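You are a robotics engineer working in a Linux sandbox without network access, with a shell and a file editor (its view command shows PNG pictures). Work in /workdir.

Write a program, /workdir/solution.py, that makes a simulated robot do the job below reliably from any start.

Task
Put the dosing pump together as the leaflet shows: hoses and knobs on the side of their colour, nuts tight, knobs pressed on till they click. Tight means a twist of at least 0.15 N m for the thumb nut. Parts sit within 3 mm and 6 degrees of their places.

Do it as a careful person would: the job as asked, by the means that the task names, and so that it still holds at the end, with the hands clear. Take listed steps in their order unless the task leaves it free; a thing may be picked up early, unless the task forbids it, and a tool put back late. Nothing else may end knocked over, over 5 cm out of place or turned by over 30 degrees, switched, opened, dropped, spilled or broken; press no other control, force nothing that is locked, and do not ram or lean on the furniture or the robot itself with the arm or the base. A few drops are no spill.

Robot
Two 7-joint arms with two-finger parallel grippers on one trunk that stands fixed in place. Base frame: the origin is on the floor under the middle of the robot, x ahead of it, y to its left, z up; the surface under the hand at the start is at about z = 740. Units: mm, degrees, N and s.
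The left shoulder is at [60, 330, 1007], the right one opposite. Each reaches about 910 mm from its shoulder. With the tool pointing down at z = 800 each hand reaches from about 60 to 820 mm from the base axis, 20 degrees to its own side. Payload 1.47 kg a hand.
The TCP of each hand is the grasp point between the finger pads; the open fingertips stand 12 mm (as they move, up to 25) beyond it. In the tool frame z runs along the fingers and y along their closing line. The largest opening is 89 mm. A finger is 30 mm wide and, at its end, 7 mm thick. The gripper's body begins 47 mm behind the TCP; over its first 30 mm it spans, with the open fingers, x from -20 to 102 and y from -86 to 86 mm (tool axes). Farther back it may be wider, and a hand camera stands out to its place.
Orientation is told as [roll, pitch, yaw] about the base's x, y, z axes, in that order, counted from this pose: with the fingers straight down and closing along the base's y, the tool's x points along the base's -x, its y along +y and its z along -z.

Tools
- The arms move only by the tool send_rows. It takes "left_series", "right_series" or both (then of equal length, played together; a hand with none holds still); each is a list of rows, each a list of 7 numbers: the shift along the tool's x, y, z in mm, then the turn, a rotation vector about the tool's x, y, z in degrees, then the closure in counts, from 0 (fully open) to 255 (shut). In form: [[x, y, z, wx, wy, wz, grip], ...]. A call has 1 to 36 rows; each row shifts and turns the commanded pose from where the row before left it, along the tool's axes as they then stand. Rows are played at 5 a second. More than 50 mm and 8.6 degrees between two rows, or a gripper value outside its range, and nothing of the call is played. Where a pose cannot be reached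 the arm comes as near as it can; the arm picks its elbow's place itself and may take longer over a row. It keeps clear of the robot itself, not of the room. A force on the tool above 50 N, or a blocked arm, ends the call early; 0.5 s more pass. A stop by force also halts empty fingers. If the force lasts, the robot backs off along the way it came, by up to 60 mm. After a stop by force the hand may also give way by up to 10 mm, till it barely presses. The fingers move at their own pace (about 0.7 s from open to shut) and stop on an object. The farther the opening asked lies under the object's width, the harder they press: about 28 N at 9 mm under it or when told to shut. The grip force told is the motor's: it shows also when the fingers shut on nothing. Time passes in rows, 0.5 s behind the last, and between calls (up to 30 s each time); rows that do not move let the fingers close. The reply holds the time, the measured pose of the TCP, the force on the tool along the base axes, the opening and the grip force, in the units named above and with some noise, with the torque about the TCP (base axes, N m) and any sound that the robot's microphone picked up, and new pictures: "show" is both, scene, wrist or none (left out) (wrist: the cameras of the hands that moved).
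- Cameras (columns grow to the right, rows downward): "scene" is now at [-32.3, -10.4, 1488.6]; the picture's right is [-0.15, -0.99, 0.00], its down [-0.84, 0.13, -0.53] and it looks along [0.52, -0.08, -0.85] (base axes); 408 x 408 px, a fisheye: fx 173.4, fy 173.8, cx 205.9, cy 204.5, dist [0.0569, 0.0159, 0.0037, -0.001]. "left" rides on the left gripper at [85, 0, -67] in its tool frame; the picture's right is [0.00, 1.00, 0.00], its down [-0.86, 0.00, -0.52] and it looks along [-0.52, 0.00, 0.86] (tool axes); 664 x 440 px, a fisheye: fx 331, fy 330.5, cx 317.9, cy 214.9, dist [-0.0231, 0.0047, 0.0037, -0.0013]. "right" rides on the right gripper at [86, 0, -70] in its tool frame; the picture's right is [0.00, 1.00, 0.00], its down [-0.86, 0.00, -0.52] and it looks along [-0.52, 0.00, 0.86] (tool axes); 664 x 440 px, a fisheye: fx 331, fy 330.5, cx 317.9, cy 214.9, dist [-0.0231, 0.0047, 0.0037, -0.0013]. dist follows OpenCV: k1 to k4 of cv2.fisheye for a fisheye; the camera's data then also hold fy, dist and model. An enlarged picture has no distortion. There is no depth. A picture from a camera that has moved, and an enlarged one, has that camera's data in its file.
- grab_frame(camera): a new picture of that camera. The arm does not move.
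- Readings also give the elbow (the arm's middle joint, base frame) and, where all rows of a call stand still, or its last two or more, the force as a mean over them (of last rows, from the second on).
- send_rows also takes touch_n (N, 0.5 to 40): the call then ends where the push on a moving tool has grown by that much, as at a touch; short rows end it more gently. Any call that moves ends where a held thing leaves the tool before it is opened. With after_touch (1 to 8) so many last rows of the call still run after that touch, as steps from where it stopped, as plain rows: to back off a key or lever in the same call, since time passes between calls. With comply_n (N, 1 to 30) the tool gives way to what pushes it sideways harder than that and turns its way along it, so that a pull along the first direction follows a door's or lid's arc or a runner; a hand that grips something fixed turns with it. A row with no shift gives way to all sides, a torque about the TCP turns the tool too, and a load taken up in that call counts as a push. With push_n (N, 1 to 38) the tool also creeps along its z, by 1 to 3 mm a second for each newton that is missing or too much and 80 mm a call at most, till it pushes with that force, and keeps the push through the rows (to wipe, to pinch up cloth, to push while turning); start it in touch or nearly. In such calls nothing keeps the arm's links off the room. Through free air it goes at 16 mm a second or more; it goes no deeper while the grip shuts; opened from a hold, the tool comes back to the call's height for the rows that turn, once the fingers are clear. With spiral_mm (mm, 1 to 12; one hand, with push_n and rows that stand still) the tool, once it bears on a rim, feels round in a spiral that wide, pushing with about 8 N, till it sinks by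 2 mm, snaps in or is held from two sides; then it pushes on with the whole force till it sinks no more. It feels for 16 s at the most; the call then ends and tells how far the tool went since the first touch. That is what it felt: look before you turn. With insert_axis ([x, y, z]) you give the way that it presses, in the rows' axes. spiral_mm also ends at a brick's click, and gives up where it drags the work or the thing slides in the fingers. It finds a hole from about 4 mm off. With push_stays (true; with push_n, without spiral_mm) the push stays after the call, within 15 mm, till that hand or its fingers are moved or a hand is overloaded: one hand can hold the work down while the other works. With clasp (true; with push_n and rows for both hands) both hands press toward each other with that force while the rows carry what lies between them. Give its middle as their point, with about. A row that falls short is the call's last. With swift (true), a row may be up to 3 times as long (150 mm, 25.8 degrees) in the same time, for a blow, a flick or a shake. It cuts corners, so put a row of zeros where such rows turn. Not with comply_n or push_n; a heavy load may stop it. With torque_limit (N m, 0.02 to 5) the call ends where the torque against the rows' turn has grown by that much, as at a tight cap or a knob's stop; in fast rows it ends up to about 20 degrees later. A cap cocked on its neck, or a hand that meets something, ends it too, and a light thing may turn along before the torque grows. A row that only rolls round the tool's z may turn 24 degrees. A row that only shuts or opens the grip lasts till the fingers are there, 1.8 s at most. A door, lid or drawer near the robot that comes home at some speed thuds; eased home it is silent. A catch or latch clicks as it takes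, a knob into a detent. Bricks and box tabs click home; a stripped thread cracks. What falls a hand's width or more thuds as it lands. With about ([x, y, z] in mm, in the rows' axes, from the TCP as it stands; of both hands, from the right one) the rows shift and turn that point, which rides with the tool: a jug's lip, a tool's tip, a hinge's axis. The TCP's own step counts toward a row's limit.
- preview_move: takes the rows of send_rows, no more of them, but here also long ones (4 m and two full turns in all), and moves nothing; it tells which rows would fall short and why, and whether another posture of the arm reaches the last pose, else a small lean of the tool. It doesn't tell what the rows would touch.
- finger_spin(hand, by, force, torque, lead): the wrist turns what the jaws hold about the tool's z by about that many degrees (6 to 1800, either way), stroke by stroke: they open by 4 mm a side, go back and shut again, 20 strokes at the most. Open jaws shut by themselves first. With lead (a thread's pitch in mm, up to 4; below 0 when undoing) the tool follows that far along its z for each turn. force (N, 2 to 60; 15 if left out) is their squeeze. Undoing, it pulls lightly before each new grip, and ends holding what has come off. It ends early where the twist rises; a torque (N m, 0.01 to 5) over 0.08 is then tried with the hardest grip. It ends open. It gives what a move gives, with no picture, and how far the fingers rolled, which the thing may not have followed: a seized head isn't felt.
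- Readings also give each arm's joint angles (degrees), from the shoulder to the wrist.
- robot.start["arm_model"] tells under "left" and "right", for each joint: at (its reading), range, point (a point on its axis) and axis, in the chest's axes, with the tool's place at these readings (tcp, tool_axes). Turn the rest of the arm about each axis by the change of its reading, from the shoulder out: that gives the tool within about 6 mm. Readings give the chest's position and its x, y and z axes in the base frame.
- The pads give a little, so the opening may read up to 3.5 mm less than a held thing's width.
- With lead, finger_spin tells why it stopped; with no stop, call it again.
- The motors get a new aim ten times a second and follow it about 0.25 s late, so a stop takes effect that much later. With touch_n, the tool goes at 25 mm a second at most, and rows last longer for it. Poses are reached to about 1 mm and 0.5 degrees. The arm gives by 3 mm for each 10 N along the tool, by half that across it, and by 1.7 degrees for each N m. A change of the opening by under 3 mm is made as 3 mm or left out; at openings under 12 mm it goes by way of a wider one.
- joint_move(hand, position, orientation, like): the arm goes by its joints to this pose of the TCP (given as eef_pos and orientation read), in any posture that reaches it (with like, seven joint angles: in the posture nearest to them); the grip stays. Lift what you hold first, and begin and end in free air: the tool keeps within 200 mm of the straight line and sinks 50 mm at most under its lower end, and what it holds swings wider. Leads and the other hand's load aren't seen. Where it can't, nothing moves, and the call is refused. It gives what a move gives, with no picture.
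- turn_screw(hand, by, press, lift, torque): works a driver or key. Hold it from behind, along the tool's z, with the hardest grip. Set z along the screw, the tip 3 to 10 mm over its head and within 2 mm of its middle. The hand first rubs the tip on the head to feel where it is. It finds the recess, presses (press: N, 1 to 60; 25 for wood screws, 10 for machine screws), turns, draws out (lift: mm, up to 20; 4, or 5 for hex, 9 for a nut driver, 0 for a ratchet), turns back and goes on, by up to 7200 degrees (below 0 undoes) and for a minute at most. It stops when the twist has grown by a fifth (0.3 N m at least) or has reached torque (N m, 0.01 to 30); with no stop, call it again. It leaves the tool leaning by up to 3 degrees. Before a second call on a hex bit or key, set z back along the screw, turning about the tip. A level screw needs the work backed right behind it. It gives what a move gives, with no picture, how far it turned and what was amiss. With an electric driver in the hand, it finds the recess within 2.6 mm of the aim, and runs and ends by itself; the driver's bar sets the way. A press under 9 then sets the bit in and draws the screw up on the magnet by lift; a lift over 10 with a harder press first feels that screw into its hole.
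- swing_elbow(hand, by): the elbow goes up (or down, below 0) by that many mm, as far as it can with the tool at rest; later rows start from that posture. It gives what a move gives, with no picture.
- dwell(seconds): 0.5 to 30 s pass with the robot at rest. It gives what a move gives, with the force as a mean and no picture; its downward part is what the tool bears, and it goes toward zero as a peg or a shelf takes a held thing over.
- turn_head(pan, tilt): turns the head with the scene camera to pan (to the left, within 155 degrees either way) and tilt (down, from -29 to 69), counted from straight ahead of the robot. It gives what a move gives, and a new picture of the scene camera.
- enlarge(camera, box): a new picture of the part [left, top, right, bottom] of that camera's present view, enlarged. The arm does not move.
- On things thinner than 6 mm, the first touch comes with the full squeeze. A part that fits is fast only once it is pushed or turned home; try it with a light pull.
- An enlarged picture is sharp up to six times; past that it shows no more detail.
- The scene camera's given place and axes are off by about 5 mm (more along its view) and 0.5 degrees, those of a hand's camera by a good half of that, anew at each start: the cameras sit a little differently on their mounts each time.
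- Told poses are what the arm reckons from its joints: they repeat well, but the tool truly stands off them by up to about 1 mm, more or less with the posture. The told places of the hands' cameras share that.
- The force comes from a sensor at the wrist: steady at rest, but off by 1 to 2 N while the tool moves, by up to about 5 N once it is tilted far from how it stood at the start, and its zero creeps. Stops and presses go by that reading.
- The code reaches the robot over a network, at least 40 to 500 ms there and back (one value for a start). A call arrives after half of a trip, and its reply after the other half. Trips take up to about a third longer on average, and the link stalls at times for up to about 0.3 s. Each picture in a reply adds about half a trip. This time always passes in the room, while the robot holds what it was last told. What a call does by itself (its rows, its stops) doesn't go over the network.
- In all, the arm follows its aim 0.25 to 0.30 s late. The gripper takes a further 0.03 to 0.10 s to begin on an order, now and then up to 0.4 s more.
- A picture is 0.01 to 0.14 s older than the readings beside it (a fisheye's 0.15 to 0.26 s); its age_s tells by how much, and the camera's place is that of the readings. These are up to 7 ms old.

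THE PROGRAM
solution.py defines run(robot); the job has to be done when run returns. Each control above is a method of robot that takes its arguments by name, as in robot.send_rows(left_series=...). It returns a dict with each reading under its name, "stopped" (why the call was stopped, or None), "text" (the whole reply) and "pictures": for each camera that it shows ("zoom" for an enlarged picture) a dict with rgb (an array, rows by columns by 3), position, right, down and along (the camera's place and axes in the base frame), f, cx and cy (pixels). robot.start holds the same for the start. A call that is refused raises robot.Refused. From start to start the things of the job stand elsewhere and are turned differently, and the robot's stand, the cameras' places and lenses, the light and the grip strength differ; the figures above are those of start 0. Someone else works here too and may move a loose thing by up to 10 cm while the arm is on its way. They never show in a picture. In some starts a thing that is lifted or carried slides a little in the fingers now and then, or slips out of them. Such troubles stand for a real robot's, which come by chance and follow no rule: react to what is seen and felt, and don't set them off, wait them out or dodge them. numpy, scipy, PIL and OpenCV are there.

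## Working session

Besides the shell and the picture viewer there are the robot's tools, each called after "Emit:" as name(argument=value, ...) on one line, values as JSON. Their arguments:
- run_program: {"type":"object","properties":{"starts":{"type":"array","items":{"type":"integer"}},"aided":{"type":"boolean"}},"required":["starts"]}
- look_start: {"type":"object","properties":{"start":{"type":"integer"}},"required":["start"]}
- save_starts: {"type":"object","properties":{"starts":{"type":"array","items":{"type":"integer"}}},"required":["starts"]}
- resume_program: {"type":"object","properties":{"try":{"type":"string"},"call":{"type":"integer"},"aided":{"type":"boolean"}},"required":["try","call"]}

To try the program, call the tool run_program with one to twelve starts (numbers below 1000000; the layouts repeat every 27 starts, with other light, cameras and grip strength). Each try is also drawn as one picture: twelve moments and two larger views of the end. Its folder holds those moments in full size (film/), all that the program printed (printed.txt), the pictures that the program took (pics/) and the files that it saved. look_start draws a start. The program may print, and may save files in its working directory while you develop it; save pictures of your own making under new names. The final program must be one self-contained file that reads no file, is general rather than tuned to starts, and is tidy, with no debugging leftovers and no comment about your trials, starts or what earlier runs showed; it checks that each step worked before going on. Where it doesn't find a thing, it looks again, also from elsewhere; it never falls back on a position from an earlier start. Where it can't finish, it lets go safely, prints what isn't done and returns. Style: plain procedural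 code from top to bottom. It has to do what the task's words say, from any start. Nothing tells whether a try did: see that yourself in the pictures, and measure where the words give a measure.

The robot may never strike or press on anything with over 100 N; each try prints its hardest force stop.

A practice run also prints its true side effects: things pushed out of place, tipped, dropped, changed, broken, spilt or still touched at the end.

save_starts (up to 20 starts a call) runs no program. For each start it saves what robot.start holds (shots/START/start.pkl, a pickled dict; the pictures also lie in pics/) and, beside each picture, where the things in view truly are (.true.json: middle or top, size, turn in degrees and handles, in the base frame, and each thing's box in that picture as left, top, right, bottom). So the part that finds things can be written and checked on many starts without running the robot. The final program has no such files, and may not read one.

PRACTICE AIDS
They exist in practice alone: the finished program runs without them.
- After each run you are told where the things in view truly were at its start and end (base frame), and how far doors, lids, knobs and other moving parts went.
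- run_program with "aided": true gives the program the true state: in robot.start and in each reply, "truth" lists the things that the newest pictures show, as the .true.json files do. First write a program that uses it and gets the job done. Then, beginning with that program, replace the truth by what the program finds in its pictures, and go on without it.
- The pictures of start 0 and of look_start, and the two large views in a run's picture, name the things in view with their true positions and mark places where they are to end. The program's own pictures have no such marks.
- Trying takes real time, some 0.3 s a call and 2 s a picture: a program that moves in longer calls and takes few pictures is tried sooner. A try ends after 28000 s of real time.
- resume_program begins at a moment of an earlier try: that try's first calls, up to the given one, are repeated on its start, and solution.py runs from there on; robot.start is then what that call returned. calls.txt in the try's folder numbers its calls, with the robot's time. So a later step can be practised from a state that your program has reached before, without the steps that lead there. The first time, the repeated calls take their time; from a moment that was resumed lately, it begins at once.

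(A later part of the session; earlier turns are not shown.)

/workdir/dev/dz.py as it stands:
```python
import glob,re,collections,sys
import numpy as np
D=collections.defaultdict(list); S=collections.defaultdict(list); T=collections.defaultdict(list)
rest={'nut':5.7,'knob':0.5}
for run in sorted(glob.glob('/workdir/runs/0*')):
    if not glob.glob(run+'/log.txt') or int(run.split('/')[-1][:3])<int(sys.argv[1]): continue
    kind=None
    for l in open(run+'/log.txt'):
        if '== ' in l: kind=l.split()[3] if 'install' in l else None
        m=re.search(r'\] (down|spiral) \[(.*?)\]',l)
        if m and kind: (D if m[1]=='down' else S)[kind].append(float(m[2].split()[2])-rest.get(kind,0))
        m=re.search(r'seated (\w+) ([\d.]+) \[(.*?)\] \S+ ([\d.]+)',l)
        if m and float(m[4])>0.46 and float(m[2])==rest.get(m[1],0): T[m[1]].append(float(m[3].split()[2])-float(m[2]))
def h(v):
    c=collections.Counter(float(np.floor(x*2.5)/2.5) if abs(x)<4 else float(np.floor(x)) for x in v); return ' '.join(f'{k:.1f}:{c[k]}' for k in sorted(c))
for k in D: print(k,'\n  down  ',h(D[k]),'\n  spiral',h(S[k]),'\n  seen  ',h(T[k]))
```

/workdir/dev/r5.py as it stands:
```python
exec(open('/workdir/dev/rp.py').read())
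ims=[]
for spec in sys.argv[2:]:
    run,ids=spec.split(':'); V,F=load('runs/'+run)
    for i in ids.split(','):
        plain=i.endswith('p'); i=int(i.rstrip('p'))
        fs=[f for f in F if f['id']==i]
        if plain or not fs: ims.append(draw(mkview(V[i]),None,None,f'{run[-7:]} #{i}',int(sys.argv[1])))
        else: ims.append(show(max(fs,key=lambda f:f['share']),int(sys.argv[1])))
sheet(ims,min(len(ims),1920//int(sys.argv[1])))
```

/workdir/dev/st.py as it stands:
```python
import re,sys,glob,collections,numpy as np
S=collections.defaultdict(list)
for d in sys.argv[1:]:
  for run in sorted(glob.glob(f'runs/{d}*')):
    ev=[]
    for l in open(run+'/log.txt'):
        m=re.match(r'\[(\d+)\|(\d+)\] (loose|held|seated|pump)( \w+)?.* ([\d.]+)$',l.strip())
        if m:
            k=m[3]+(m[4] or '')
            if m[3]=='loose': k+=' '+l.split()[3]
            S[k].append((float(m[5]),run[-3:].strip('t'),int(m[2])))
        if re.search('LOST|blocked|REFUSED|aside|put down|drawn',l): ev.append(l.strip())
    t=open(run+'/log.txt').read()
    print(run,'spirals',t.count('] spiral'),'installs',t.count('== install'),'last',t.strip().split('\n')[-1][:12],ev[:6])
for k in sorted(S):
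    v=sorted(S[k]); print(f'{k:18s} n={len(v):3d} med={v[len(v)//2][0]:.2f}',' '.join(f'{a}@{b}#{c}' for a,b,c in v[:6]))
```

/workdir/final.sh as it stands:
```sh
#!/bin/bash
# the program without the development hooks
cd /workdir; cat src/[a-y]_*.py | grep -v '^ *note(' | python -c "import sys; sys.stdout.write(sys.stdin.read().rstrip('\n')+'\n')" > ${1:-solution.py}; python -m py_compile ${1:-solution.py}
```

Emit:
run_program(starts=[165,164,167,171,173,175,176,177,178,179,181,183])

```text
start 165: the program ran to its end; ended at 1070 s after 459 calls; force stops 0; side effects: none; picture: runs/036_start165/film.png
truly, at the start (base frame, mm): dosing pump middle [596.0, -46.0, 792.0], turned 78.0 degrees; pump rotor middle [518.0, 173.0, 756.0], turned -88.0 degrees; pump roller middle [495.0, 237.0, 753.0], turned -88.0 degrees; pump roller middle [545.0, 239.0, 753.0], turned -88.0 degrees; yellow pump hose middle [635.0, 193.0, 755.0], turned -88.0 degrees; pump cover middle [633.0, 308.0, 765.0], turned -88.0 degrees; pump rotor middle [515.0, -250.0, 756.0], turned -90.0 degrees; pump roller middle [495.0, -315.0, 753.0], turned -90.0 degrees; pump roller middle [545.0, -315.0, 753.0], turned -90.0 degrees; blue pump hose middle [632.0, -265.0, 755.0], turned -90.0 degrees; pump cover middle [635.0, -380.0, 765.0], turned -90.0 degrees; thumb nut middle [498.0, 287.0, 750.0], turned -88.0 degrees; yellow speed knob middle [531.0, 339.0, 753.0], turned -88.0 degrees; thumb nut middle [500.0, -365.0, 750.0], turned -90.0 degrees; blue speed knob middle [535.0, -415.0, 753.0], turned -90.0 degrees; brown detergent tray middle [580.0, 251.0, 746.0], turned -88.0 degrees
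truly, at the end (base frame, mm): dosing pump middle [595.0, -46.0, 792.0], turned 78.0 degrees; pump rotor middle [554.0, -98.0, 804.0], turned -102.0 degrees; pump roller middle [576.0, 5.0, 804.0], turned -170.0 degrees; pump roller middle [551.0, -112.0, 804.0], turned -170.0 degrees; yellow pump hose middle [566.0, -101.0, 803.0], turned 78.0 degrees; pump cover middle [548.0, -97.0, 813.0], turned 79.0 degrees; pump rotor middle [579.0, 19.0, 804.0], turned -102.0 degrees; pump roller middle [582.0, 33.0, 804.0], turned -12.0 degrees; pump roller middle [557.0, -84.0, 804.0], turned -12.0 degrees; blue pump hose middle [591.0, 17.0, 803.0], turned 78.0 degrees; pump cover middle [574.0, 21.0, 813.0], turned 77.0 degrees; thumb nut middle [578.0, 19.0, 840.0], turned -126.0 degrees; yellow speed knob middle [650.0, -85.0, 801.0], turned -110.0 degrees; thumb nut middle [553.0, -98.0, 840.0], turned -85.0 degrees; blue speed knob middle [661.0, -32.0, 801.0], turned -72.0 degrees; spray rose middle [540.0, -655.0, 754.0], turned -90.0 degrees
A rotor could not be taken where it was last seen.
The pump is put together.

start 164: the program ran to its end; ended at 978 s after 460 calls; force stops 0; side effects: none; picture: runs/036_start164/film.png
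truly, at the start (base frame, mm): dosing pump middle [596.0, -93.0, 792.0], turned -10.0 degrees; pump rotor middle [578.0, 115.0, 756.0], turned -85.0 degrees; pump roller middle [553.0, 179.0, 753.0], turned -85.0 degrees; pump roller middle [603.0, 183.0, 753.0], turned -85.0 degrees; yellow pump hose middle [694.0, 140.0, 755.0], turned -85.0 degrees; pump cover middle [687.0, 255.0, 765.0], turned -85.0 degrees; pump rotor middle [565.0, -300.0, 756.0], turned -90.0 degrees; pump roller middle [545.0, -365.0, 753.0], turned -90.0 degrees; pump roller middle [595.0, -365.0, 753.0], turned -90.0 degrees; blue pump hose middle [682.0, -315.0, 755.0], turned -90.0 degrees; pump cover middle [685.0, -430.0, 765.0], turned -90.0 degrees; thumb nut middle [554.0, 229.0, 750.0], turned -85.0 degrees; yellow speed knob middle [585.0, 282.0, 753.0], turned -85.0 degrees; thumb nut middle [550.0, -415.0, 750.0], turned -90.0 degrees; blue speed knob middle [585.0, -465.0, 753.0], turned -90.0 degrees; spray rose middle [590.0, -705.0, 754.0], turned -90.0 degrees
truly, at the end (base frame, mm): dosing pump middle [595.0, -90.0, 792.0], turned -9.0 degrees; pump rotor middle [541.0, -51.0, 804.0], turned -9.0 degrees; pump roller middle [555.0, -54.0, 804.0], turned -75.0 degrees; pump roller middle [527.0, -49.0, 804.0], turned -75.0 degrees; yellow pump hose middle [539.0, -64.0, 803.0], turned -9.0 degrees; pump cover middle [542.0, -47.0, 813.0], turned -11.0 degrees; pump rotor middle [659.0, -71.0, 804.0], turned 169.0 degrees; pump roller middle [673.0, -73.0, 804.0], turned -100.0 degrees; pump roller middle [646.0, -68.0, 804.0], turned -99.0 degrees; blue pump hose middle [657.0, -83.0, 803.0], turned -9.0 degrees; pump cover middle [660.0, -66.0, 813.0], turned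 -9.0 degrees; thumb nut middle [541.0, -51.0, 840.0], turned -109.0 degrees; yellow speed knob middle [558.0, -147.0, 801.0], turned -114.0 degrees; thumb nut middle [659.0, -71.0, 840.0], turned -80.0 degrees; blue speed knob middle [611.0, -156.0, 801.0], turned -80.0 degrees; spray rose middle [590.0, -705.0, 754.0], turned -90.0 degrees
A rotor could not be taken where it was last seen.
The pump is put together.

start 167: the program ran to its end; ended at 953 s after 449 calls; force stops 0; side effects: none; picture: runs/036_start167/film.png
truly, at the start (base frame, mm): dosing pump middle [544.0, -37.0, 792.0], turned -6.0 degrees; pump rotor middle [513.0, 230.0, 756.0], turned -92.0 degrees; pump roller middle [495.0, 295.0, 753.0], turned -92.0 degrees; pump roller middle [545.0, 294.0, 753.0], turned -92.0 degrees; yellow pump hose middle [630.0, 241.0, 755.0], turned -92.0 degrees; pump cover middle [637.0, 356.0, 765.0], turned -92.0 degrees; pump rotor middle [515.0, -200.0, 756.0], turned -90.0 degrees; pump roller middle [495.0, -265.0, 753.0], turned -90.0 degrees; pump roller middle [545.0, -265.0, 753.0], turned -90.0 degrees; blue pump hose middle [632.0, -215.0, 755.0], turned -90.0 degrees; pump cover middle [635.0, -330.0, 765.0], turned -90.0 degrees; thumb nut middle [501.0, 345.0, 750.0], turned -92.0 degrees; yellow speed knob middle [538.0, 394.0, 753.0], turned -92.0 degrees; thumb nut middle [500.0, -315.0, 750.0], turned -90.0 degrees; blue speed knob middle [535.0, -365.0, 753.0], turned -90.0 degrees; brown rinse aid tray middle [580.0, -275.0, 746.0], turned -90.0 degrees
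truly, at the end (base frame, mm): dosing pump middle [544.0, -36.0, 792.0], turned -6.0 degrees; pump rotor middle [488.0, 0.0, 804.0], turned -6.0 degrees; pump roller middle [502.0, -1.0, 804.0], turned -97.0 degrees; pump roller middle [593.0, -11.0, 804.0], turned -99.0 degrees; yellow pump hose middle [487.0, -13.0, 803.0], turned -6.0 degrees; pump cover middle [607.0, -8.0, 813.0], turned -4.0 degrees; pump rotor middle [607.0, -13.0, 804.0], turned -7.0 degrees; pump roller middle [621.0, -14.0, 804.0], turned -96.0 degrees; pump roller middle [475.0, 1.0, 804.0], turned 84.0 degrees; blue pump hose middle [606.0, -25.0, 803.0], turned -6.0 degrees; pump cover middle [489.0, 5.0, 813.0], turned -6.0 degrees; thumb nut middle [607.0, -13.0, 840.0], turned -128.0 degrees; yellow speed knob middle [511.0, -95.0, 801.0], turned -134.0 degrees; thumb nut middle [488.0, 0.0, 840.0], turned -47.0 degrees; blue speed knob middle [565.0, -101.0, 801.0], turned -76.0 degrees; spray rose middle [540.0, -605.0, 754.0], turned -90.0 degrees
The pump is put together.

start 171: the program ran to its end; ended at 995 s after 460 calls; force stops 0; side effects: none; picture: runs/036_start171/film.png
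truly, at the start (base frame, mm): dosing pump middle [612.0, -92.0, 792.0], turned -41.0 degrees; pump rotor middle [615.0, 120.0, 756.0], turned -90.0 degrees; pump roller middle [595.0, 185.0, 753.0], turned -90.0 degrees; pump roller middle [645.0, 185.0, 753.0], turned -90.0 degrees; yellow pump hose middle [732.0, 135.0, 755.0], turned -90.0 degrees; pump cover middle [735.0, 250.0, 765.0], turned -90.0 degrees; pump rotor middle [615.0, -300.0, 756.0], turned -90.0 degrees; pump roller middle [595.0, -365.0, 753.0], turned -90.0 degrees; pump roller middle [645.0, -365.0, 753.0], turned -90.0 degrees; blue pump hose middle [732.0, -315.0, 755.0], turned -90.0 degrees; pump cover middle [735.0, -430.0, 765.0], turned -90.0 degrees; thumb nut middle [600.0, 235.0, 750.0], turned -90.0 degrees; yellow speed knob middle [635.0, 285.0, 753.0], turned -90.0 degrees; thumb nut middle [600.0, -415.0, 750.0], turned -90.0 degrees; blue speed knob middle [635.0, -465.0, 753.0], turned -90.0 degrees; brown detergent tray middle [680.0, 195.0, 746.0], turned -90.0 degrees
truly, at the end (base frame, mm): dosing pump middle [610.0, -90.0, 792.0], turned -40.0 degrees; pump rotor middle [584.0, -29.0, 804.0], turned -40.0 degrees; pump roller middle [595.0, -38.0, 804.0], turned -106.0 degrees; pump roller middle [573.0, -20.0, 804.0], turned -109.0 degrees; yellow pump hose middle [576.0, -39.0, 803.0], turned -40.0 degrees; pump cover middle [588.0, -25.0, 813.0], turned -40.0 degrees; pump rotor middle [676.0, -106.0, 804.0], turned -40.0 degrees; pump roller middle [686.0, -115.0, 804.0], turned -128.0 degrees; pump roller middle [665.0, -97.0, 804.0], turned 50.0 degrees; blue pump hose middle [667.0, -115.0, 803.0], turned -40.0 degrees; pump cover middle [678.0, -102.0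, 813.0], turned -40.0 degrees; thumb nut middle [584.0, -28.0, 840.0], turned -128.0 degrees; yellow speed knob middle [550.0, -120.0, 801.0], turned -150.0 degrees; thumb nut middle [676.0, -106.0, 840.0], turned -88.0 degrees; blue speed knob middle [591.0, -155.0, 801.0], turned -70.0 degrees; spray rose middle [640.0, -705.0, 754.0], turned -90.0 degrees
The pump is put together.

start 173: the program ran to its end; ended at 922 s after 452 calls; force stops 0; side effects: none; picture: runs/036_start173/film.png
truly, at the start (base frame, mm): dosing pump middle [499.0, -37.0, 792.0], turned -164.0 degrees; pump rotor middle [529.0, 159.0, 756.0], turned -80.0 degrees; pump roller middle [497.0, 219.0, 753.0], turned -80.0 degrees; pump roller middle [547.0, 228.0, 753.0], turned -80.0 degrees; yellow pump hose middle [641.0, 195.0, 755.0], turned -80.0 degrees; pump cover middle [624.0, 308.0, 765.0], turned -80.0 degrees; pump rotor middle [527.0, -244.0, 756.0], turned -99.0 degrees; pump roller middle [497.0, -305.0, 753.0], turned -99.0 degrees; pump roller middle [547.0, -313.0, 753.0], turned -99.0 degrees; blue pump hose middle [641.0, -277.0, 755.0], turned -99.0 degrees; pump cover middle [625.0, -391.0, 765.0], turned -99.0 degrees; thumb nut middle [493.0, 269.0, 750.0], turned -80.0 degrees; yellow speed knob middle [519.0, 325.0, 753.0], turned -80.0 degrees; thumb nut middle [494.0, -355.0, 750.0], turned -99.0 degrees; blue speed knob middle [521.0, -410.0, 753.0], turned -99.0 degrees; brown rinse aid tray middle [580.0, -328.0, 746.0], turned -99.0 degrees
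truly, at the end (base frame, mm): dosing pump middle [497.0, -38.0, 792.0], turned -164.0 degrees; pump rotor middle [563.0, -50.0, 804.0], turned -164.0 degrees; pump roller middle [435.0, -88.0, 804.0], turned 136.0 degrees; pump roller middle [550.0, -54.0, 804.0], turned 133.0 degrees; yellow pump hose middle [560.0, -38.0, 803.0], turned -164.0 degrees; pump cover middle [448.0, -89.0, 813.0], turned -166.0 degrees; pump rotor middle [448.0, -84.0, 804.0], turned -166.0 degrees; pump roller middle [462.0, -81.0, 804.0], turned -90.0 degrees; pump roller middle [577.0, -46.0, 804.0], turned -83.0 degrees; blue pump hose middle [445.0, -72.0, 803.0], turned -164.0 degrees; pump cover middle [565.0, -54.0, 813.0], turned -163.0 degrees; thumb nut middle [563.0, -50.0, 840.0], turned -119.0 degrees; yellow speed knob middle [505.0, 29.0, 801.0], turned -101.0 degrees; thumb nut middle [448.0, -84.0, 840.0], turned -99.0 degrees; blue speed knob middle [454.0, 14.0, 801.0], turned -45.0 degrees; spray rose middle [540.0, -655.0, 754.0], turned -90.0 degrees
The pump is put together.

start 175: the program ran to its end; ended at 928 s after 452 calls; force stops 0; side effects: none; picture: runs/036_start175/film.png
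truly, at the start (base frame, mm): dosing pump middle [561.0, -56.0, 792.0], turned 166.0 degrees; pump rotor middle [515.0, 170.0, 756.0], turned -90.0 degrees; pump roller middle [495.0, 235.0, 753.0], turned -90.0 degrees; pump roller middle [545.0, 235.0, 753.0], turned -90.0 degrees; yellow pump hose middle [632.0, 185.0, 755.0], turned -90.0 degrees; pump cover middle [635.0, 300.0, 765.0], turned -90.0 degrees; pump rotor middle [524.0, -246.0, 756.0], turned -96.0 degrees; pump roller middle [497.0, -308.0, 753.0], turned -96.0 degrees; pump roller middle [547.0, -313.0, 753.0], turned -96.0 degrees; blue pump hose middle [639.0, -273.0, 755.0], turned -96.0 degrees; pump cover middle [630.0, -388.0, 765.0], turned -96.0 degrees; thumb nut middle [500.0, 285.0, 750.0], turned -90.0 degrees; yellow speed knob middle [535.0, 335.0, 753.0], turned -90.0 degrees; thumb nut middle [497.0, -358.0, 750.0], turned -96.0 degrees; blue speed knob middle [527.0, -412.0, 753.0], turned -96.0 degrees; brown detergent tray middle [580.0, 245.0, 746.0], turned -90.0 degrees
truly, at the end (base frame, mm): dosing pump middle [558.0, -56.0, 792.0], turned 165.0 degrees; pump rotor middle [609.0, -100.0, 804.0], turned 166.0 degrees; pump roller middle [507.0, -74.0, 804.0], turned -84.0 degrees; pump roller middle [480.0, -67.0, 804.0], turned -84.0 degrees; yellow pump hose middle [612.0, -88.0, 803.0], turned 166.0 degrees; pump cover middle [490.0, -74.0, 813.0], turned 162.0 degrees; pump rotor middle [493.0, -70.0, 804.0], turned 165.0 degrees; pump roller middle [596.0, -96.0, 804.0], turned 69.0 degrees; pump roller middle [623.0, -103.0, 804.0], turned -111.0 degrees; blue pump hose middle [496.0, -58.0, 803.0], turned 166.0 degrees; pump cover middle [608.0, -104.0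, 813.0], turned 167.0 degrees; thumb nut middle [493.0, -70.0, 840.0], turned -162.0 degrees; yellow speed knob middle [600.0, -3.0, 801.0], turned -105.0 degrees; thumb nut middle [609.0, -100.0, 840.0], turned -88.0 degrees; blue speed knob middle [548.0, 11.0, 801.0], turned -51.0 degrees; spray rose middle [540.0, -655.0, 754.0], turned -90.0 degrees
The pump is put together.

start 176: the program ran to its end; ended at 931 s after 451 calls; force stops 0; side effects: none; picture: runs/036_start176/film.png
truly, at the start (base frame, mm): dosing pump middle [511.0, -89.0, 792.0], turned -19.0 degrees; pump rotor middle [515.0, 120.0, 756.0], turned -90.0 degrees; pump roller middle [495.0, 185.0, 753.0], turned -90.0 degrees; pump roller middle [545.0, 185.0, 753.0], turned -90.0 degrees; yellow pump hose middle [632.0, 135.0, 755.0], turned -90.0 degrees; pump cover middle [635.0, 250.0, 765.0], turned -90.0 degrees; pump rotor middle [527.0, -296.0, 756.0], turned -100.0 degrees; pump roller middle [496.0, -356.0, 753.0], turned -100.0 degrees; pump roller middle [546.0, -365.0, 753.0], turned -100.0 degrees; blue pump hose middle [640.0, -331.0, 755.0], turned -100.0 degrees; pump cover middle [623.0, -445.0, 765.0], turned -100.0 degrees; thumb nut middle [500.0, 235.0, 750.0], turned -90.0 degrees; yellow speed knob middle [535.0, 285.0, 753.0], turned -90.0 degrees; thumb nut middle [493.0, -407.0, 750.0], turned -100.0 degrees; blue speed knob middle [519.0, -462.0, 753.0], turned -100.0 degrees; brown detergent tray middle [580.0, 195.0, 746.0], turned -90.0 degrees
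truly, at the end (base frame, mm): dosing pump middle [510.0, -87.0, 792.0], turned -19.0 degrees; pump rotor middle [463.0, -40.0, 804.0], turned -19.0 degrees; pump roller middle [476.0, -45.0, 804.0], turned -87.0 degrees; pump roller middle [563.0, -74.0, 804.0], turned -88.0 degrees; yellow pump hose middle [459.0, -51.0, 803.0], turned -19.0 degrees; pump cover middle [577.0, -74.0, 813.0], turned -17.0 degrees; pump rotor middle [576.0, -78.0, 804.0], turned 161.0 degrees; pump roller middle [589.0, -83.0, 804.0], turned -141.0 degrees; pump roller middle [450.0, -35.0, 804.0], turned 61.0 degrees; blue pump hose middle [572.0, -90.0, 803.0], turned -19.0 degrees; pump cover middle [464.0, -35.0, 813.0], turned -19.0 degrees; thumb nut middle [576.0, -78.0, 840.0], turned -126.0 degrees; yellow speed knob middle [464.0, -137.0, 801.0], turned -129.0 degrees; thumb nut middle [463.0, -39.0, 840.0], turned -54.0 degrees; blue speed knob middle [515.0, -154.0, 801.0], turned -100.0 degrees; brown rinse aid tray middle [578.0, -381.0, 746.0], turned -100.0 degrees
The pump is put together.

start 177: the program ran to its end; ended at 1007 s after 475 calls; force stops 0; side effects: none; picture: runs/036_start177/film.png
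truly, at the start (base frame, mm): dosing pump middle [652.0, 12.0, 792.0], turned 29.0 degrees; pump rotor middle [565.0, 220.0, 756.0], turned -90.0 degrees; pump roller middle [545.0, 285.0, 753.0], turned -90.0 degrees; pump roller middle [595.0, 285.0, 753.0], turned -90.0 degrees; yellow pump hose middle [682.0, 235.0, 755.0], turned -90.0 degrees; pump cover middle [685.0, 350.0, 765.0], turned -90.0 degrees; pump rotor middle [562.0, -216.0, 756.0], turned -87.0 degrees; pump roller middle [545.0, -282.0, 753.0], turned -87.0 degrees; pump roller middle [595.0, -280.0, 753.0], turned -87.0 degrees; blue pump hose middle [680.0, -226.0, 755.0], turned -87.0 degrees; pump cover middle [687.0, -341.0, 765.0], turned -87.0 degrees; thumb nut middle [550.0, 335.0, 750.0], turned -90.0 degrees; yellow speed knob middle [585.0, 385.0, 753.0], turned -90.0 degrees; thumb nut middle [552.0, -332.0, 750.0], turned -87.0 degrees; blue speed knob middle [589.0, -380.0, 753.0], turned -87.0 degrees; brown detergent tray middle [630.0, 295.0, 746.0], turned -90.0 degrees
truly, at the end (base frame, mm): dosing pump middle [649.0, 10.0, 792.0], turned 30.0 degrees; pump rotor middle [686.0, 66.0, 804.0], turned 30.0 degrees; pump roller middle [699.0, 73.0, 804.0], turned -60.0 degrees; pump roller middle [675.0, 59.0, 804.0], turned 120.0 degrees; yellow pump hose middle [588.0, -5.0, 803.0], turned 30.0 degrees; pump cover middle [684.0, 70.0, 813.0], turned 29.0 degrees; pump rotor middle [583.0, 6.0, 804.0], turned -150.0 degrees; pump roller middle [595.0, 13.0, 804.0], turned -59.0 degrees; pump roller middle [571.0, -1.0, 804.0], turned -80.0 degrees; blue pump hose middle [692.0, 56.0, 803.0], turned 30.0 degrees; pump cover middle [580.0, 11.0, 813.0], turned 30.0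 degrees; thumb nut middle [686.0, 66.0, 840.0], turned -151.0 degrees; yellow speed knob middle [657.0, -57.0, 801.0], turned -120.0 degrees; thumb nut middle [582.0, 6.0, 840.0], turned -51.0 degrees; blue speed knob middle [703.0, -30.0, 801.0], turned -77.0 degrees; spray rose middle [590.0, -605.0, 754.0], turned -90.0 degrees
A roller could not be taken where it was last seen.
The pump is put together.

start 178: the program ran to its end; ended at 1010 s after 450 calls; force stops 0; side effects: none; picture: runs/036_start178/film.png
truly, at the start (base frame, mm): dosing pump middle [541.0, -14.0, 792.0], turned 161.0 degrees; pump rotor middle [525.0, 221.0, 756.0], turned -85.0 degrees; pump roller middle [500.0, 284.0, 753.0], turned -85.0 degrees; pump roller middle [550.0, 288.0, 753.0], turned -85.0 degrees; yellow pump hose middle [641.0, 245.0, 755.0], turned -85.0 degrees; pump cover middle [634.0, 360.0, 765.0], turned -85.0 degrees; pump rotor middle [533.0, -212.0, 756.0], turned -99.0 degrees; pump roller middle [503.0, -273.0, 753.0], turned -99.0 degrees; pump roller middle [552.0, -281.0, 753.0], turned -99.0 degrees; blue pump hose middle [646.0, -245.0, 755.0], turned -99.0 degrees; pump cover middle [631.0, -359.0, 765.0], turned -99.0 degrees; thumb nut middle [501.0, 334.0, 750.0], turned -85.0 degrees; yellow speed knob middle [532.0, 387.0, 753.0], turned -85.0 degrees; thumb nut middle [500.0, -323.0, 750.0], turned -99.0 degrees; blue speed knob middle [527.0, -378.0, 753.0], turned -99.0 degrees; brown rinse aid tray middle [585.0, -296.0, 746.0], turned -99.0 degrees
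truly, at the end (base frame, mm): dosing pump middle [540.0, -14.0, 792.0], turned 161.0 degrees; pump rotor middle [474.0, -23.0, 804.0], turned -19.0 degrees; pump roller middle [488.0, -27.0, 804.0], turned -104.0 degrees; pump roller middle [574.0, -57.0, 804.0], turned -104.0 degrees; yellow pump hose middle [592.0, -49.0, 803.0], turned 161.0 degrees; pump cover middle [473.0, -28.0, 813.0], turned 161.0 degrees; pump rotor middle [588.0, -61.0, 804.0], turned 161.0 degrees; pump roller middle [601.0, -65.0, 804.0], turned -118.0 degrees; pump roller middle [461.0, -18.0, 804.0], turned 61.0 degrees; blue pump hose middle [478.0, -11.0, 803.0], turned 161.0 degrees; pump cover middle [586.0, -66.0, 813.0], turned 162.0 degrees; thumb nut middle [474.0, -23.0, 840.0], turned -160.0 degrees; yellow speed knob middle [586.0, 36.0, 801.0], turned -105.0 degrees; thumb nut middle [587.0, -61.0, 840.0], turned -95.0 degrees; blue speed knob middle [535.0, 54.0, 801.0], turned -78.0 degrees; spray rose middle [540.0, -605.0, 754.0], turned -90.0 degrees
The pump is put together.

start 179: the program ran to its end; ended at 906 s after 449 calls; force stops 0; side effects: none; picture: runs/036_start179/film.png
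truly, at the start (base frame, mm): dosing pump middle [591.0, -80.0, 792.0], turned 16.0 degrees; pump rotor middle [565.0, 124.0, 756.0], turned -91.0 degrees; pump roller middle [546.0, 190.0, 753.0], turned -91.0 degrees; pump roller middle [596.0, 189.0, 753.0], turned -91.0 degrees; yellow pump hose middle [682.0, 137.0, 755.0], turned -91.0 degrees; pump cover middle [688.0, 252.0, 765.0], turned -91.0 degrees; pump rotor middle [559.0, -314.0, 756.0], turned -87.0 degrees; pump roller middle [543.0, -380.0, 753.0], turned -87.0 degrees; pump roller middle [593.0, -377.0, 753.0], turned -87.0 degrees; blue pump hose middle [677.0, -322.0, 755.0], turned -87.0 degrees; pump cover middle [686.0, -436.0, 765.0], turned -87.0 degrees; thumb nut middle [552.0, 240.0, 750.0], turned -91.0 degrees; yellow speed knob middle [588.0, 289.0, 753.0], turned -91.0 degrees; thumb nut middle [551.0, -430.0, 750.0], turned -87.0 degrees; blue speed knob middle [589.0, -477.0, 753.0], turned -87.0 degrees; brown detergent tray middle [631.0, 198.0, 746.0], turned -91.0 degrees
truly, at the end (base frame, mm): dosing pump middle [590.0, -81.0, 792.0], turned 15.0 degrees; pump rotor middle [641.0, -37.0, 804.0], turned -164.0 degrees; pump roller middle [627.0, -41.0, 804.0], turned 126.0 degrees; pump roller middle [512.0, -71.0, 804.0], turned 125.0 degrees; yellow pump hose middle [528.0, -79.0, 803.0], turned 15.0 degrees; pump cover middle [524.0, -63.0, 813.0], turned 14.0 degrees; pump rotor middle [525.0, -67.0, 804.0], turned -165.0 degrees; pump roller middle [654.0, -32.0, 804.0], turned -71.0 degrees; pump roller middle [539.0, -64.0, 804.0], turned -72.0 degrees; blue pump hose middle [644.0, -48.0, 803.0], turned 15.0 degrees; pump cover middle [640.0, -32.0, 813.0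], turned 15.0 degrees; thumb nut middle [525.0, -67.0, 840.0], turned -134.0 degrees; yellow speed knob middle [580.0, -147.0, 801.0], turned -137.0 degrees; thumb nut middle [641.0, -37.0, 840.0], turned -58.0 degrees; blue speed knob middle [632.0, -134.0, 801.0], turned -49.0 degrees; brown rinse aid tray middle [628.0, -385.0, 746.0], turned -87.0 degrees
The pump is put together.

start 181: the program ran to its end; ended at 909 s after 458 calls; force stops 0; side effects: none; picture: runs/036_start181/film.png
truly, at the start (base frame, mm): dosing pump middle [591.0, -146.0, 792.0], turned 164.0 degrees; pump rotor middle [568.0, 81.0, 756.0], turned -93.0 degrees; pump roller middle [552.0, 147.0, 753.0], turned -93.0 degrees; pump roller middle [602.0, 145.0, 753.0], turned -93.0 degrees; yellow pump hose middle [686.0, 90.0, 755.0], turned -93.0 degrees; pump cover middle [695.0, 205.0, 765.0], turned -93.0 degrees; pump rotor middle [578.0, -359.0, 756.0], turned -99.0 degrees; pump roller middle [549.0, -420.0, 753.0], turned -99.0 degrees; pump roller middle [598.0, -428.0, 753.0], turned -99.0 degrees; blue pump hose middle [692.0, -392.0, 755.0], turned -99.0 degrees; pump cover middle [677.0, -506.0, 765.0], turned -99.0 degrees; thumb nut middle [559.0, 197.0, 750.0], turned -93.0 degrees; yellow speed knob middle [597.0, 245.0, 753.0], turned -93.0 degrees; thumb nut middle [546.0, -470.0, 750.0], turned -99.0 degrees; blue speed knob middle [573.0, -525.0, 753.0], turned -99.0 degrees; brown detergent tray middle [637.0, 153.0, 746.0], turned -93.0 degrees
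truly, at the end (base frame, mm): dosing pump middle [590.0, -146.0, 792.0], turned 164.0 degrees; pump rotor middle [525.0, -159.0, 804.0], turned 165.0 degrees; pump roller middle [627.0, -186.0, 804.0], turned 172.0 degrees; pump roller middle [512.0, -155.0, 804.0], turned 29.0 degrees; yellow pump hose middle [643.0, -179.0, 803.0], turned 164.0 degrees; pump cover middle [523.0, -163.0, 813.0], turned 163.0 degrees; pump rotor middle [640.0, -191.0, 804.0], turned 164.0 degrees; pump roller middle [654.0, -194.0, 804.0], turned -94.0 degrees; pump roller middle [539.0, -163.0, 804.0], turned -93.0 degrees; blue pump hose middle [528.0, -146.0, 803.0], turned 164.0 degrees; pump cover middle [639.0, -195.0, 813.0], turned 164.0 degrees; thumb nut middle [525.0, -158.0, 840.0], turned -146.0 degrees; yellow speed knob middle [633.0, -93.0, 801.0], turned -160.0 degrees; thumb nut middle [640.0, -191.0, 840.0], turned -72.0 degrees; blue speed knob middle [581.0, -79.0, 801.0], turned -54.0 degrees; brown rinse aid tray middle [631.0, -443.0, 746.0], turned -99.0 degrees
A roller could not be taken where it was last seen.
The pump is put together.

start 183: the program ran to its end; ended at 1115 s after 481 calls; force stops 0; side effects: none; picture: runs/036_start183/film.png
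truly, at the start (base frame, mm): dosing pump middle [534.0, 53.0, 792.0], turned 174.0 degrees; pump rotor middle [528.0, 266.0, 756.0], turned -84.0 degrees; pump roller middle [501.0, 328.0, 753.0], turned -84.0 degrees; pump roller middle [551.0, 334.0, 753.0], turned -84.0 degrees; yellow pump hose middle [643.0, 293.0, 755.0], turned -84.0 degrees; pump cover middle [634.0, 408.0, 765.0], turned -84.0 degrees; pump rotor middle [521.0, -162.0, 756.0], turned -91.0 degrees; pump roller middle [500.0, -227.0, 753.0], turned -91.0 degrees; pump roller middle [550.0, -228.0, 753.0], turned -91.0 degrees; blue pump hose middle [638.0, -180.0, 755.0], turned -91.0 degrees; pump cover middle [638.0, -295.0, 765.0], turned -91.0 degrees; thumb nut middle [501.0, 378.0, 750.0], turned -84.0 degrees; yellow speed knob middle [531.0, 432.0, 753.0], turned -84.0 degrees; thumb nut middle [504.0, -277.0, 750.0], turned -91.0 degrees; blue speed knob middle [538.0, -328.0, 753.0], turned -91.0 degrees; brown detergent tray middle [585.0, 347.0, 746.0], turned -84.0 degrees
truly, at the end (base frame, mm): dosing pump middle [532.0, 53.0, 792.0], turned 174.0 degrees; pump rotor middle [469.0, 30.0, 804.0], turned -6.0 degrees; pump roller middle [602.0, 15.0, 804.0], turned -89.0 degrees; pump roller middle [482.0, 29.0, 804.0], turned -88.0 degrees; yellow pump hose middle [590.0, 29.0, 803.0], turned 174.0 degrees; pump cover middle [468.0, 25.0, 813.0], turned 174.0 degrees; pump rotor middle [588.0, 17.0, 804.0], turned -7.0 degrees; pump roller middle [455.0, 31.0, 804.0], turned 34.0 degrees; pump roller middle [575.0, 19.0, 804.0], turned 62.0 degrees; blue pump hose middle [471.0, 42.0, 803.0], turned 174.0 degrees; pump cover middle [588.0, 11.0, 813.0], turned 173.0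 degrees; thumb nut middle [469.0, 30.0, 840.0], turned -143.0 degrees; yellow speed knob middle [565.0, 112.0, 801.0], turned -88.0 degrees; thumb nut middle [588.0, 16.0, 840.0], turned -111.0 degrees; blue speed knob middle [512.0, 117.0, 801.0], turned -58.0 degrees; spray rose middle [540.0, -555.0, 754.0], turned -90.0 degrees
A hose could not be taken where it was last seen.
The pump is put together.
```

```bash
cd /workdir; ./final.sh; cmp solution.py old5/final_036.py && echo clean; python dev/st.py 036 | grep -v "^runs" | cut -c1-130; python dev/dz.py 36; grep -h "blocked\|REFUSED\|aside\|put down" runs/036*/log.txt | head; grep -h "   >" runs/036*/log.txt | sed 's/^\[[0-9|]*\] *//; s/[0-9.-]\+/N/g; s/left\|right/H/g' | cut -c1-150 | sort | uniq -c | sort -rn | head -14
```

```text
clean
held cover         n= 48 med=0.83 0.77@164#301 0.78@176#297 0.78@178#269 0.78@181#273 0.8@164#306 0.8@175#270
held hose          n= 49 med=0.84 0.73@165#252 0.73@175#217 0.73@183#233 0.74@165#225 0.74@178#243 0.75@176#216
held knob          n= 48 med=0.84 0.52@179#432 0.6@173#402 0.62@175#404 0.67@183#464 0.68@175#399 0.7@181#405
held nut           n= 48 med=0.85 0.75@167#317 0.78@164#327 0.79@164#367 0.79@165#326 0.79@173#358 0.79@175#360
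held roller        n= 97 med=0.83 0.45@171#137 0.46@171#164 0.46@171#200 0.48@178#137 0.52@164#146 0.52@175#191
held rotor         n= 49 med=0.83 0.68@181#84 0.74@164#94 0.75@167#57 0.75@167#84 0.75@171#84 0.75@178#84
loose cover 1.5    n= 24 med=0.95 0.75@183#319 0.88@165#270 0.89@173#260 0.91@177#287 0.92@164#298 0.92@176#289
loose cover 5      n= 24 med=0.93 0.85@167#285 0.89@175#259 0.89@175#286 0.89@177#284 0.9@167#258 0.9@176#286
loose hose 1.5     n= 26 med=0.96 0.04@183#256 0.73@183#230 0.94@175#236 0.95@164#217 0.95@167#208 0.95@167#235
loose hose 5       n= 26 med=0.99 0.75@183#227 0.98@164#214 0.98@165#214 0.98@167#232 0.98@171#215 0.98@175#206
loose knob 1.5     n= 24 med=0.85 0.76@175#427 0.77@164#435 0.77@177#450 0.77@183#456 0.79@171#435 0.79@179#392
loose knob 5       n= 24 med=0.83 0.73@177#447 0.76@164#432 0.77@183#453 0.78@175#393 0.78@179#389 0.79@171#432
loose nut 1.5      n= 24 med=0.89 0.72@176#315 0.8@179#312 0.81@176#355 0.81@181#363 0.82@173#355 0.82@178#314
loose nut 5        n= 24 med=0.75 0.67@179#349 0.7@175#354 0.72@176#352 0.72@177#337 0.73@164#321 0.73@165#320
loose roller 1.5   n= 50 med=0.99 0.0@181#181 0.92@176#129 0.93@165#112 0.93@165#138 0.93@167#129 0.94@175#157
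loose roller 5     n= 50 med=0.99 0.93@177#137 0.94@165#109 0.94@165#135 0.94@167#126 0.94@176#126 0.94@177#111
loose rotor 1.5    n= 26 med=0.94 0.15@165#76 0.24@164#49 0.86@165#86 0.88@167#76 0.88@183#50 0.89@164#86
loose rotor 5      n= 26 med=0.94 0.86@177#85 0.9@183#74 0.91@175#75 0.93@167#73 0.93@177#46 0.93@179#72
pump               n=363 med=0.82 0.59@175#166 0.61@175#325 0.63@181#332 0.66@175#348 0.66@176#435 0.66@183#403
seated cover       n= 24 med=0.84 0.76@175#309 0.76@183#338 0.77@165#316 0.78@165#289 0.8@181#289 0.8@181#316
seated hose        n= 25 med=0.98 0.67@183#222 0.81@176#227 0.81@176#254 0.85@173#253 0.89@164#236 0.89@171#237
seated knob        n= 24 med=0.82 0.76@165#453 0.77@165#422 0.77@167#412 0.77@177#469 0.79@173#414 0.79@177#438
seated nut         n= 48 med=0.72 0.6@173#347 0.6@179#344 0.61@173#387 0.62@165#396 0.64@167#386 0.64@179#331
seated roller      n= 48 med=0.99 0.63@167#148 0.65@164#157 0.66@176#148 0.7@177#227 0.71@171#148 0.71@178#148
seated rotor       n= 24 med=0.79 0.61@177#107 0.63@177#80 0.65@167#68 0.66@167#96 0.66@179#68 0.68@179#94
rotor 
  down   -0.8:3 -0.4:3 0.0:9 0.4:1 2.4:1 18.0:5 19.0:2 51.0:1 
  spiral -0.8:3 -0.4:2 0.0:3 2.4:1 2.8:1 
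  seen   -0.8:7 -0.4:12 0.0:5
roller 
  down   -2.8:1 -2.0:1 -0.8:11 -0.4:15 0.0:15 0.4:2 0.8:1 12.0:2 21.0:1 
  spiral -1.6:1 -0.4:1 14.0:1 
  seen   -1.2:11 -0.8:11 -0.4:12 0.0:4 0.4:7 0.8:3
hose 
  down   -0.8:3 -0.4:5 0.0:13 0.4:2 5.0:1 
  spiral 0.0:1 
  seen   -0.4:13 -0.0:10 0.8:1 4.0:1
cover 
  down   -0.4:5 0.0:9 0.4:6 0.8:1 8.0:1 9.0:1 19.0:1 
  spiral -2.0:1 -0.4:1 0.4:1 
  seen   -1.2:3 -0.8:3 -0.4:7 0.0:9 0.4:2
nut 
  down   -0.4:2 0.0:12 0.4:4 0.8:1 1.6:2 2.0:2 2.8:1 
  spiral -1.2:2 -0.8:1 -0.4:1 0.0:1 0.4:1 
  seen   -0.4:3 0.0:18 0.4:3
knob 
  down   0.4:5 0.8:4 1.2:7 1.6:2 7.0:1 8.0:4 10.0:1 
  spiral 0.4:2 0.8:3 2.4:1 
  seen   -0.4:3 0.0:11 0.4:4 0.8:6
     48 > finger_spin ['fingers rolled: N', 'strokes: N']
     27 > send_rows ['the H tool went since the first touch: [N, N, N]', 'stopped in row N (H hand): it sank and bears again, or is held from two sides; the c
     24 > send_rows ['heard: snap']
     24 > finger_spin ['fingers rolled: N', 'strokes: N', 'stopped: the twist at the wrist rose to the torque asked for']
      2 > send_rows ['the H tool went since the first touch: [N, N, N]']
      1 > send_rows ['stopped in row N (H hand): the held thing H the tool; the commanded pose is now the measured one']
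```

```bash
cd /workdir; grep -l "the held thing left" runs/036*/log.txt; awk -F'[][|]' '$3>=205 && $3<=262' runs/036_start183/log.txt | cut -c1-150 | grep -v "loose hose 5" | head -32; for r in runs/036*; do awk -v r=$r '/== install/{k=$4} k=="rotor" && /\] (down|spiral)/{s=$0; gsub(/.*(down|spiral) \[/,"",s); split(s,a,/[] ]+/); z=(a[1]==""?a[4]:a[3]); if (z>2&&z<5) print r,$0}' $r/log.txt; done | cut -c1-140
```

```text
runs/036_start183/log.txt
[381|209] loose hose 1.5 [0.06 0.29 0.  ] [ 0.  0. -0.] 0.96
[386|211] grip 12.0 27.9 [ 0.   0.2 -0.2] [-0.7 -0.5 -0.2]
[386|212] held hose [ 0.  -0.5 -0.4] [-0.2 -0. ] 0.97
[395|216]    > send_rows ['stopped in row 3 (right hand): the held thing left the tool; the commanded pose is now the measured one']
[400|221] pump [-0.   -0.28 -0.17] [ 0.03 -0.02 -0.03] 0.87
[400|222] seated hose 0 [-0.1 -0.7  4.2] -2.1 0.67
[400|222] == install hose blue left [473.  71. 796.] 0 [0. 0. 0.] 26 0.12
[415|230] loose hose 1.5 [-0.24  0.81  0.81] [-1.   0.1 -0.6] 0.73
[421|232] grip 12.0 27.8 [ 1.7  0.1 -0.1] [-0.9 -0.1 -0.2]
[421|233] held hose [-0.3  0.5 -0.1] [ 0.1 -0. ] 0.73
[428|238] held hose [-0.  -0.  -0.1] [0. 0.] 0.79
[428|239] pump [-1.39  0.52 -0.06] [ 0.01 -0.06 -0.13] 0.9
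[433|241] lined [-0.41 -0.16 24.21]
[437|242] down [-0.61  0.73  0.11] [-0.4  0.1 -0.2]
[444|248] pump [ 0.01 -0.18 -0.1 ] [ 0.05 -0.01 -0.04] 0.88
[444|249] seated hose 0 [-0.4  0.6 -0. ] 0.1 0.93
[444|249] == install hose yellow left [619. 290. 744.] 0 [0. 0. 0.] 26 1.05
[455|256] loose hose 1.5 [-0.97  0.18  0.  ] [ 0.   0.  -0.9] 0.04
[455|256] LOST hose [617. 291. 744.] could not be taken where it was last seen
[463|260] found hose yellow [560. 299. 744.] -90 [1.05]
[463|260] == install hose yellow left [560. 299. 744.] 0 [0. 0. 0.] 26 0.92
runs/036_start177 [109|61] down [ 0.65 -0.09  2.61] [-0.1  0.2  0.2]
runs/036_start177 [116|62] spiral [-1.36 -0.84  2.61] [-0.2  0.2  0.8]
runs/036_start177 [123|63] spiral [-2.4  -1.2   2.81] [-0.7 -0.3  0.6]
```

```bash
cd /workdir; awk -F'[][|]' '$3>=130 && $3<=150' runs/036_start171/log.txt | cut -c1-130; python dev/r5.py 380 036_start171:132,137,164 036_start178:137 036_start179:432
```

```text
[224|131] grip 14.1 27.7 [ 0.3 -0.1  0.3] [ 0.5  0.1 -0.5]
[224|132] held roller [-0.1 -0.5 -0.1] [0.2 0. ] 0.82
[232|137] held roller [ 0.1 -0.   0.1] [-0.  0.] 0.45
[232|138] pump [ 0.03 -0.05  0.22] [ 0.09 -0.05 -0.01] 0.78
[236|140] lined [ 0.14  0.17 44.04]
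[241|141] down [ 0.5  -0.01 -0.47] [-0.1  0.4  0.6]
[248|147] pump [0.24 0.07 0.25] [ 0.17 -0.03  0.  ] 0.78
[248|148] seated roller 0 [ 0.2  0.1 -0.7] -0.0 0.71
[248|148] == install roller blue right [ 594. -367.  744.] 180 [0. 0. 0.] 29 0.55
```

View /workdir/v.png

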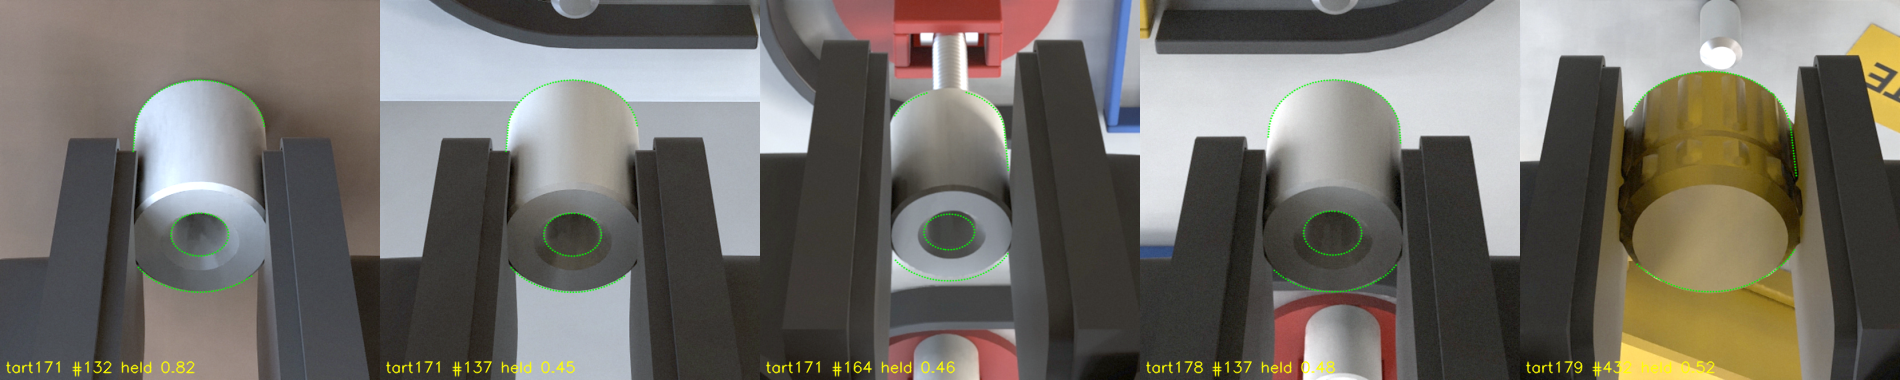

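```bash
cd /workdir; awk -F'[][|]' '$3>=46 && $3<=82' runs/036_start177/log.txt | cut -c1-170; for r in runs/036*; do awk -v r=$r '/== install/{k=$4} k=="roller" && /\] (down|held|pump|spiral|seated)/{buf=buf"\n"$0} /seated roller/{ if (buf ~ /down \[[^]]* -[12]\.[5-9]/) print r,buf; buf=""}' $r/log.txt; done | cut -c1-120
```

```text
[83|46] loose rotor 5 [-1.02  1.05  0.  ] [0.  0.  2.5] 0.93
[86|49] loose rotor 1.5 [ 0.37 -0.3   0.  ] [0.  0.  0.1] 0.94
[91|51] grip 18.1 28.1 [0.  0.1 0.2] [0.2 0.5 0.4]
[91|52] held rotor [0.  0.4 0.2] [ 0.2 -0. ] 0.93
[98|57] held rotor [0.1 0.  0.1] [-0.1  0. ] 0.82
[98|58] pump [-0.01 -0.01  0.02] [-0.07  0.07  0.02] 0.91
[102|60] lined [-0.03  0.53 56.21]
[109|61] down [ 0.65 -0.09  2.61] [-0.1  0.2  0.2]
[116|62]    > send_rows ['the right tool went since the first touch: [-1.7, -1.7, 0.0]', 'stopped in row 5 (right hand): it sank and bears again, or is held from two side
[116|62] spiral [-1.36 -0.84  2.61] [-0.2  0.2  0.8]
[123|63]    > send_rows ['the right tool went since the first touch: [-1.6, -1.4, 0.3]', 'stopped in row 5 (right hand): it sank and bears again, or is held from two side
[123|63] spiral [-2.4  -1.2   2.81] [-0.7 -0.3  0.6]
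[130|68] held rotor [-0.2 -0.  -3.1] [ 0.8 -0. ] 0.84
[130|69] pump [-3.07 -1.1  -0.01] [-0.1   0.05  0.89] 0.91
[133|71] lined [-0.16  0.18 55.29]
[138|72] down [ 0.69  0.35 18.79] [ 0.   0.2 -0.4]
[141|73]    > send_rows ['the right tool went since the first touch: [-0.1, 0.0, -18.5]', 'stopped in row 5 (right hand): it sank and bears again, or is held from two sid
[141|73] spiral [0.5  0.25 0.09] [0.  0.2 0.1]
[147|79] pump [-0.13 -0.05 -0.05] [-0.09  0.05 -0.  ] 0.91
[147|80] seated rotor 0 [-0.3  0.3 -0.7] -0.6 0.63
[147|80] == install rotor blue left [566. 221. 744.] 180 [  0.   0. 180.] 32 2.02
runs/036_start175 
[238|160] held roller [-0.1 -0.3 -0.2] [-0.2 -0. ] 0.96
[246|165] held roller [0.  0.  0.1] [-0.  0.] 0.57
[246|166] pump [ 0.74 -0.79  2.11] [ 0.86  0.07 -0.22] 0.59
[254|169] down [ 0.15 -0.12 -2.59] [ 0.  -0.2  0.3]
[260|175] pump [ 1.16  0.45 -2.37] [ 0.02 -0.08  0.14] 0.69
[260|176] seated roller 0 [-0.2 -0.2 -1.1] 0.0 0.99
runs/036_start179 
[261|183] held roller [-0.1  1.  -0.5] [-0.2 -0. ] 0.88
[269|188] held roller [ 0.  -0.   0.1] [-0.2 -0. ] 0.79
[269|189] pump [0.05 0.29 0.02] [ 0.03 -0.1  -0.05] 0.79
[277|192] down [ 0.38 -0.5  -1.64] [-0.2  0.3  0.6]
[283|198] pump [-0.19 -0.38  0.19] [-0.01 -0.08  0.  ] 0.82
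[283|199] seated roller 0 [ 0.1 -0.6 -0.1] -0.0 0.98
```

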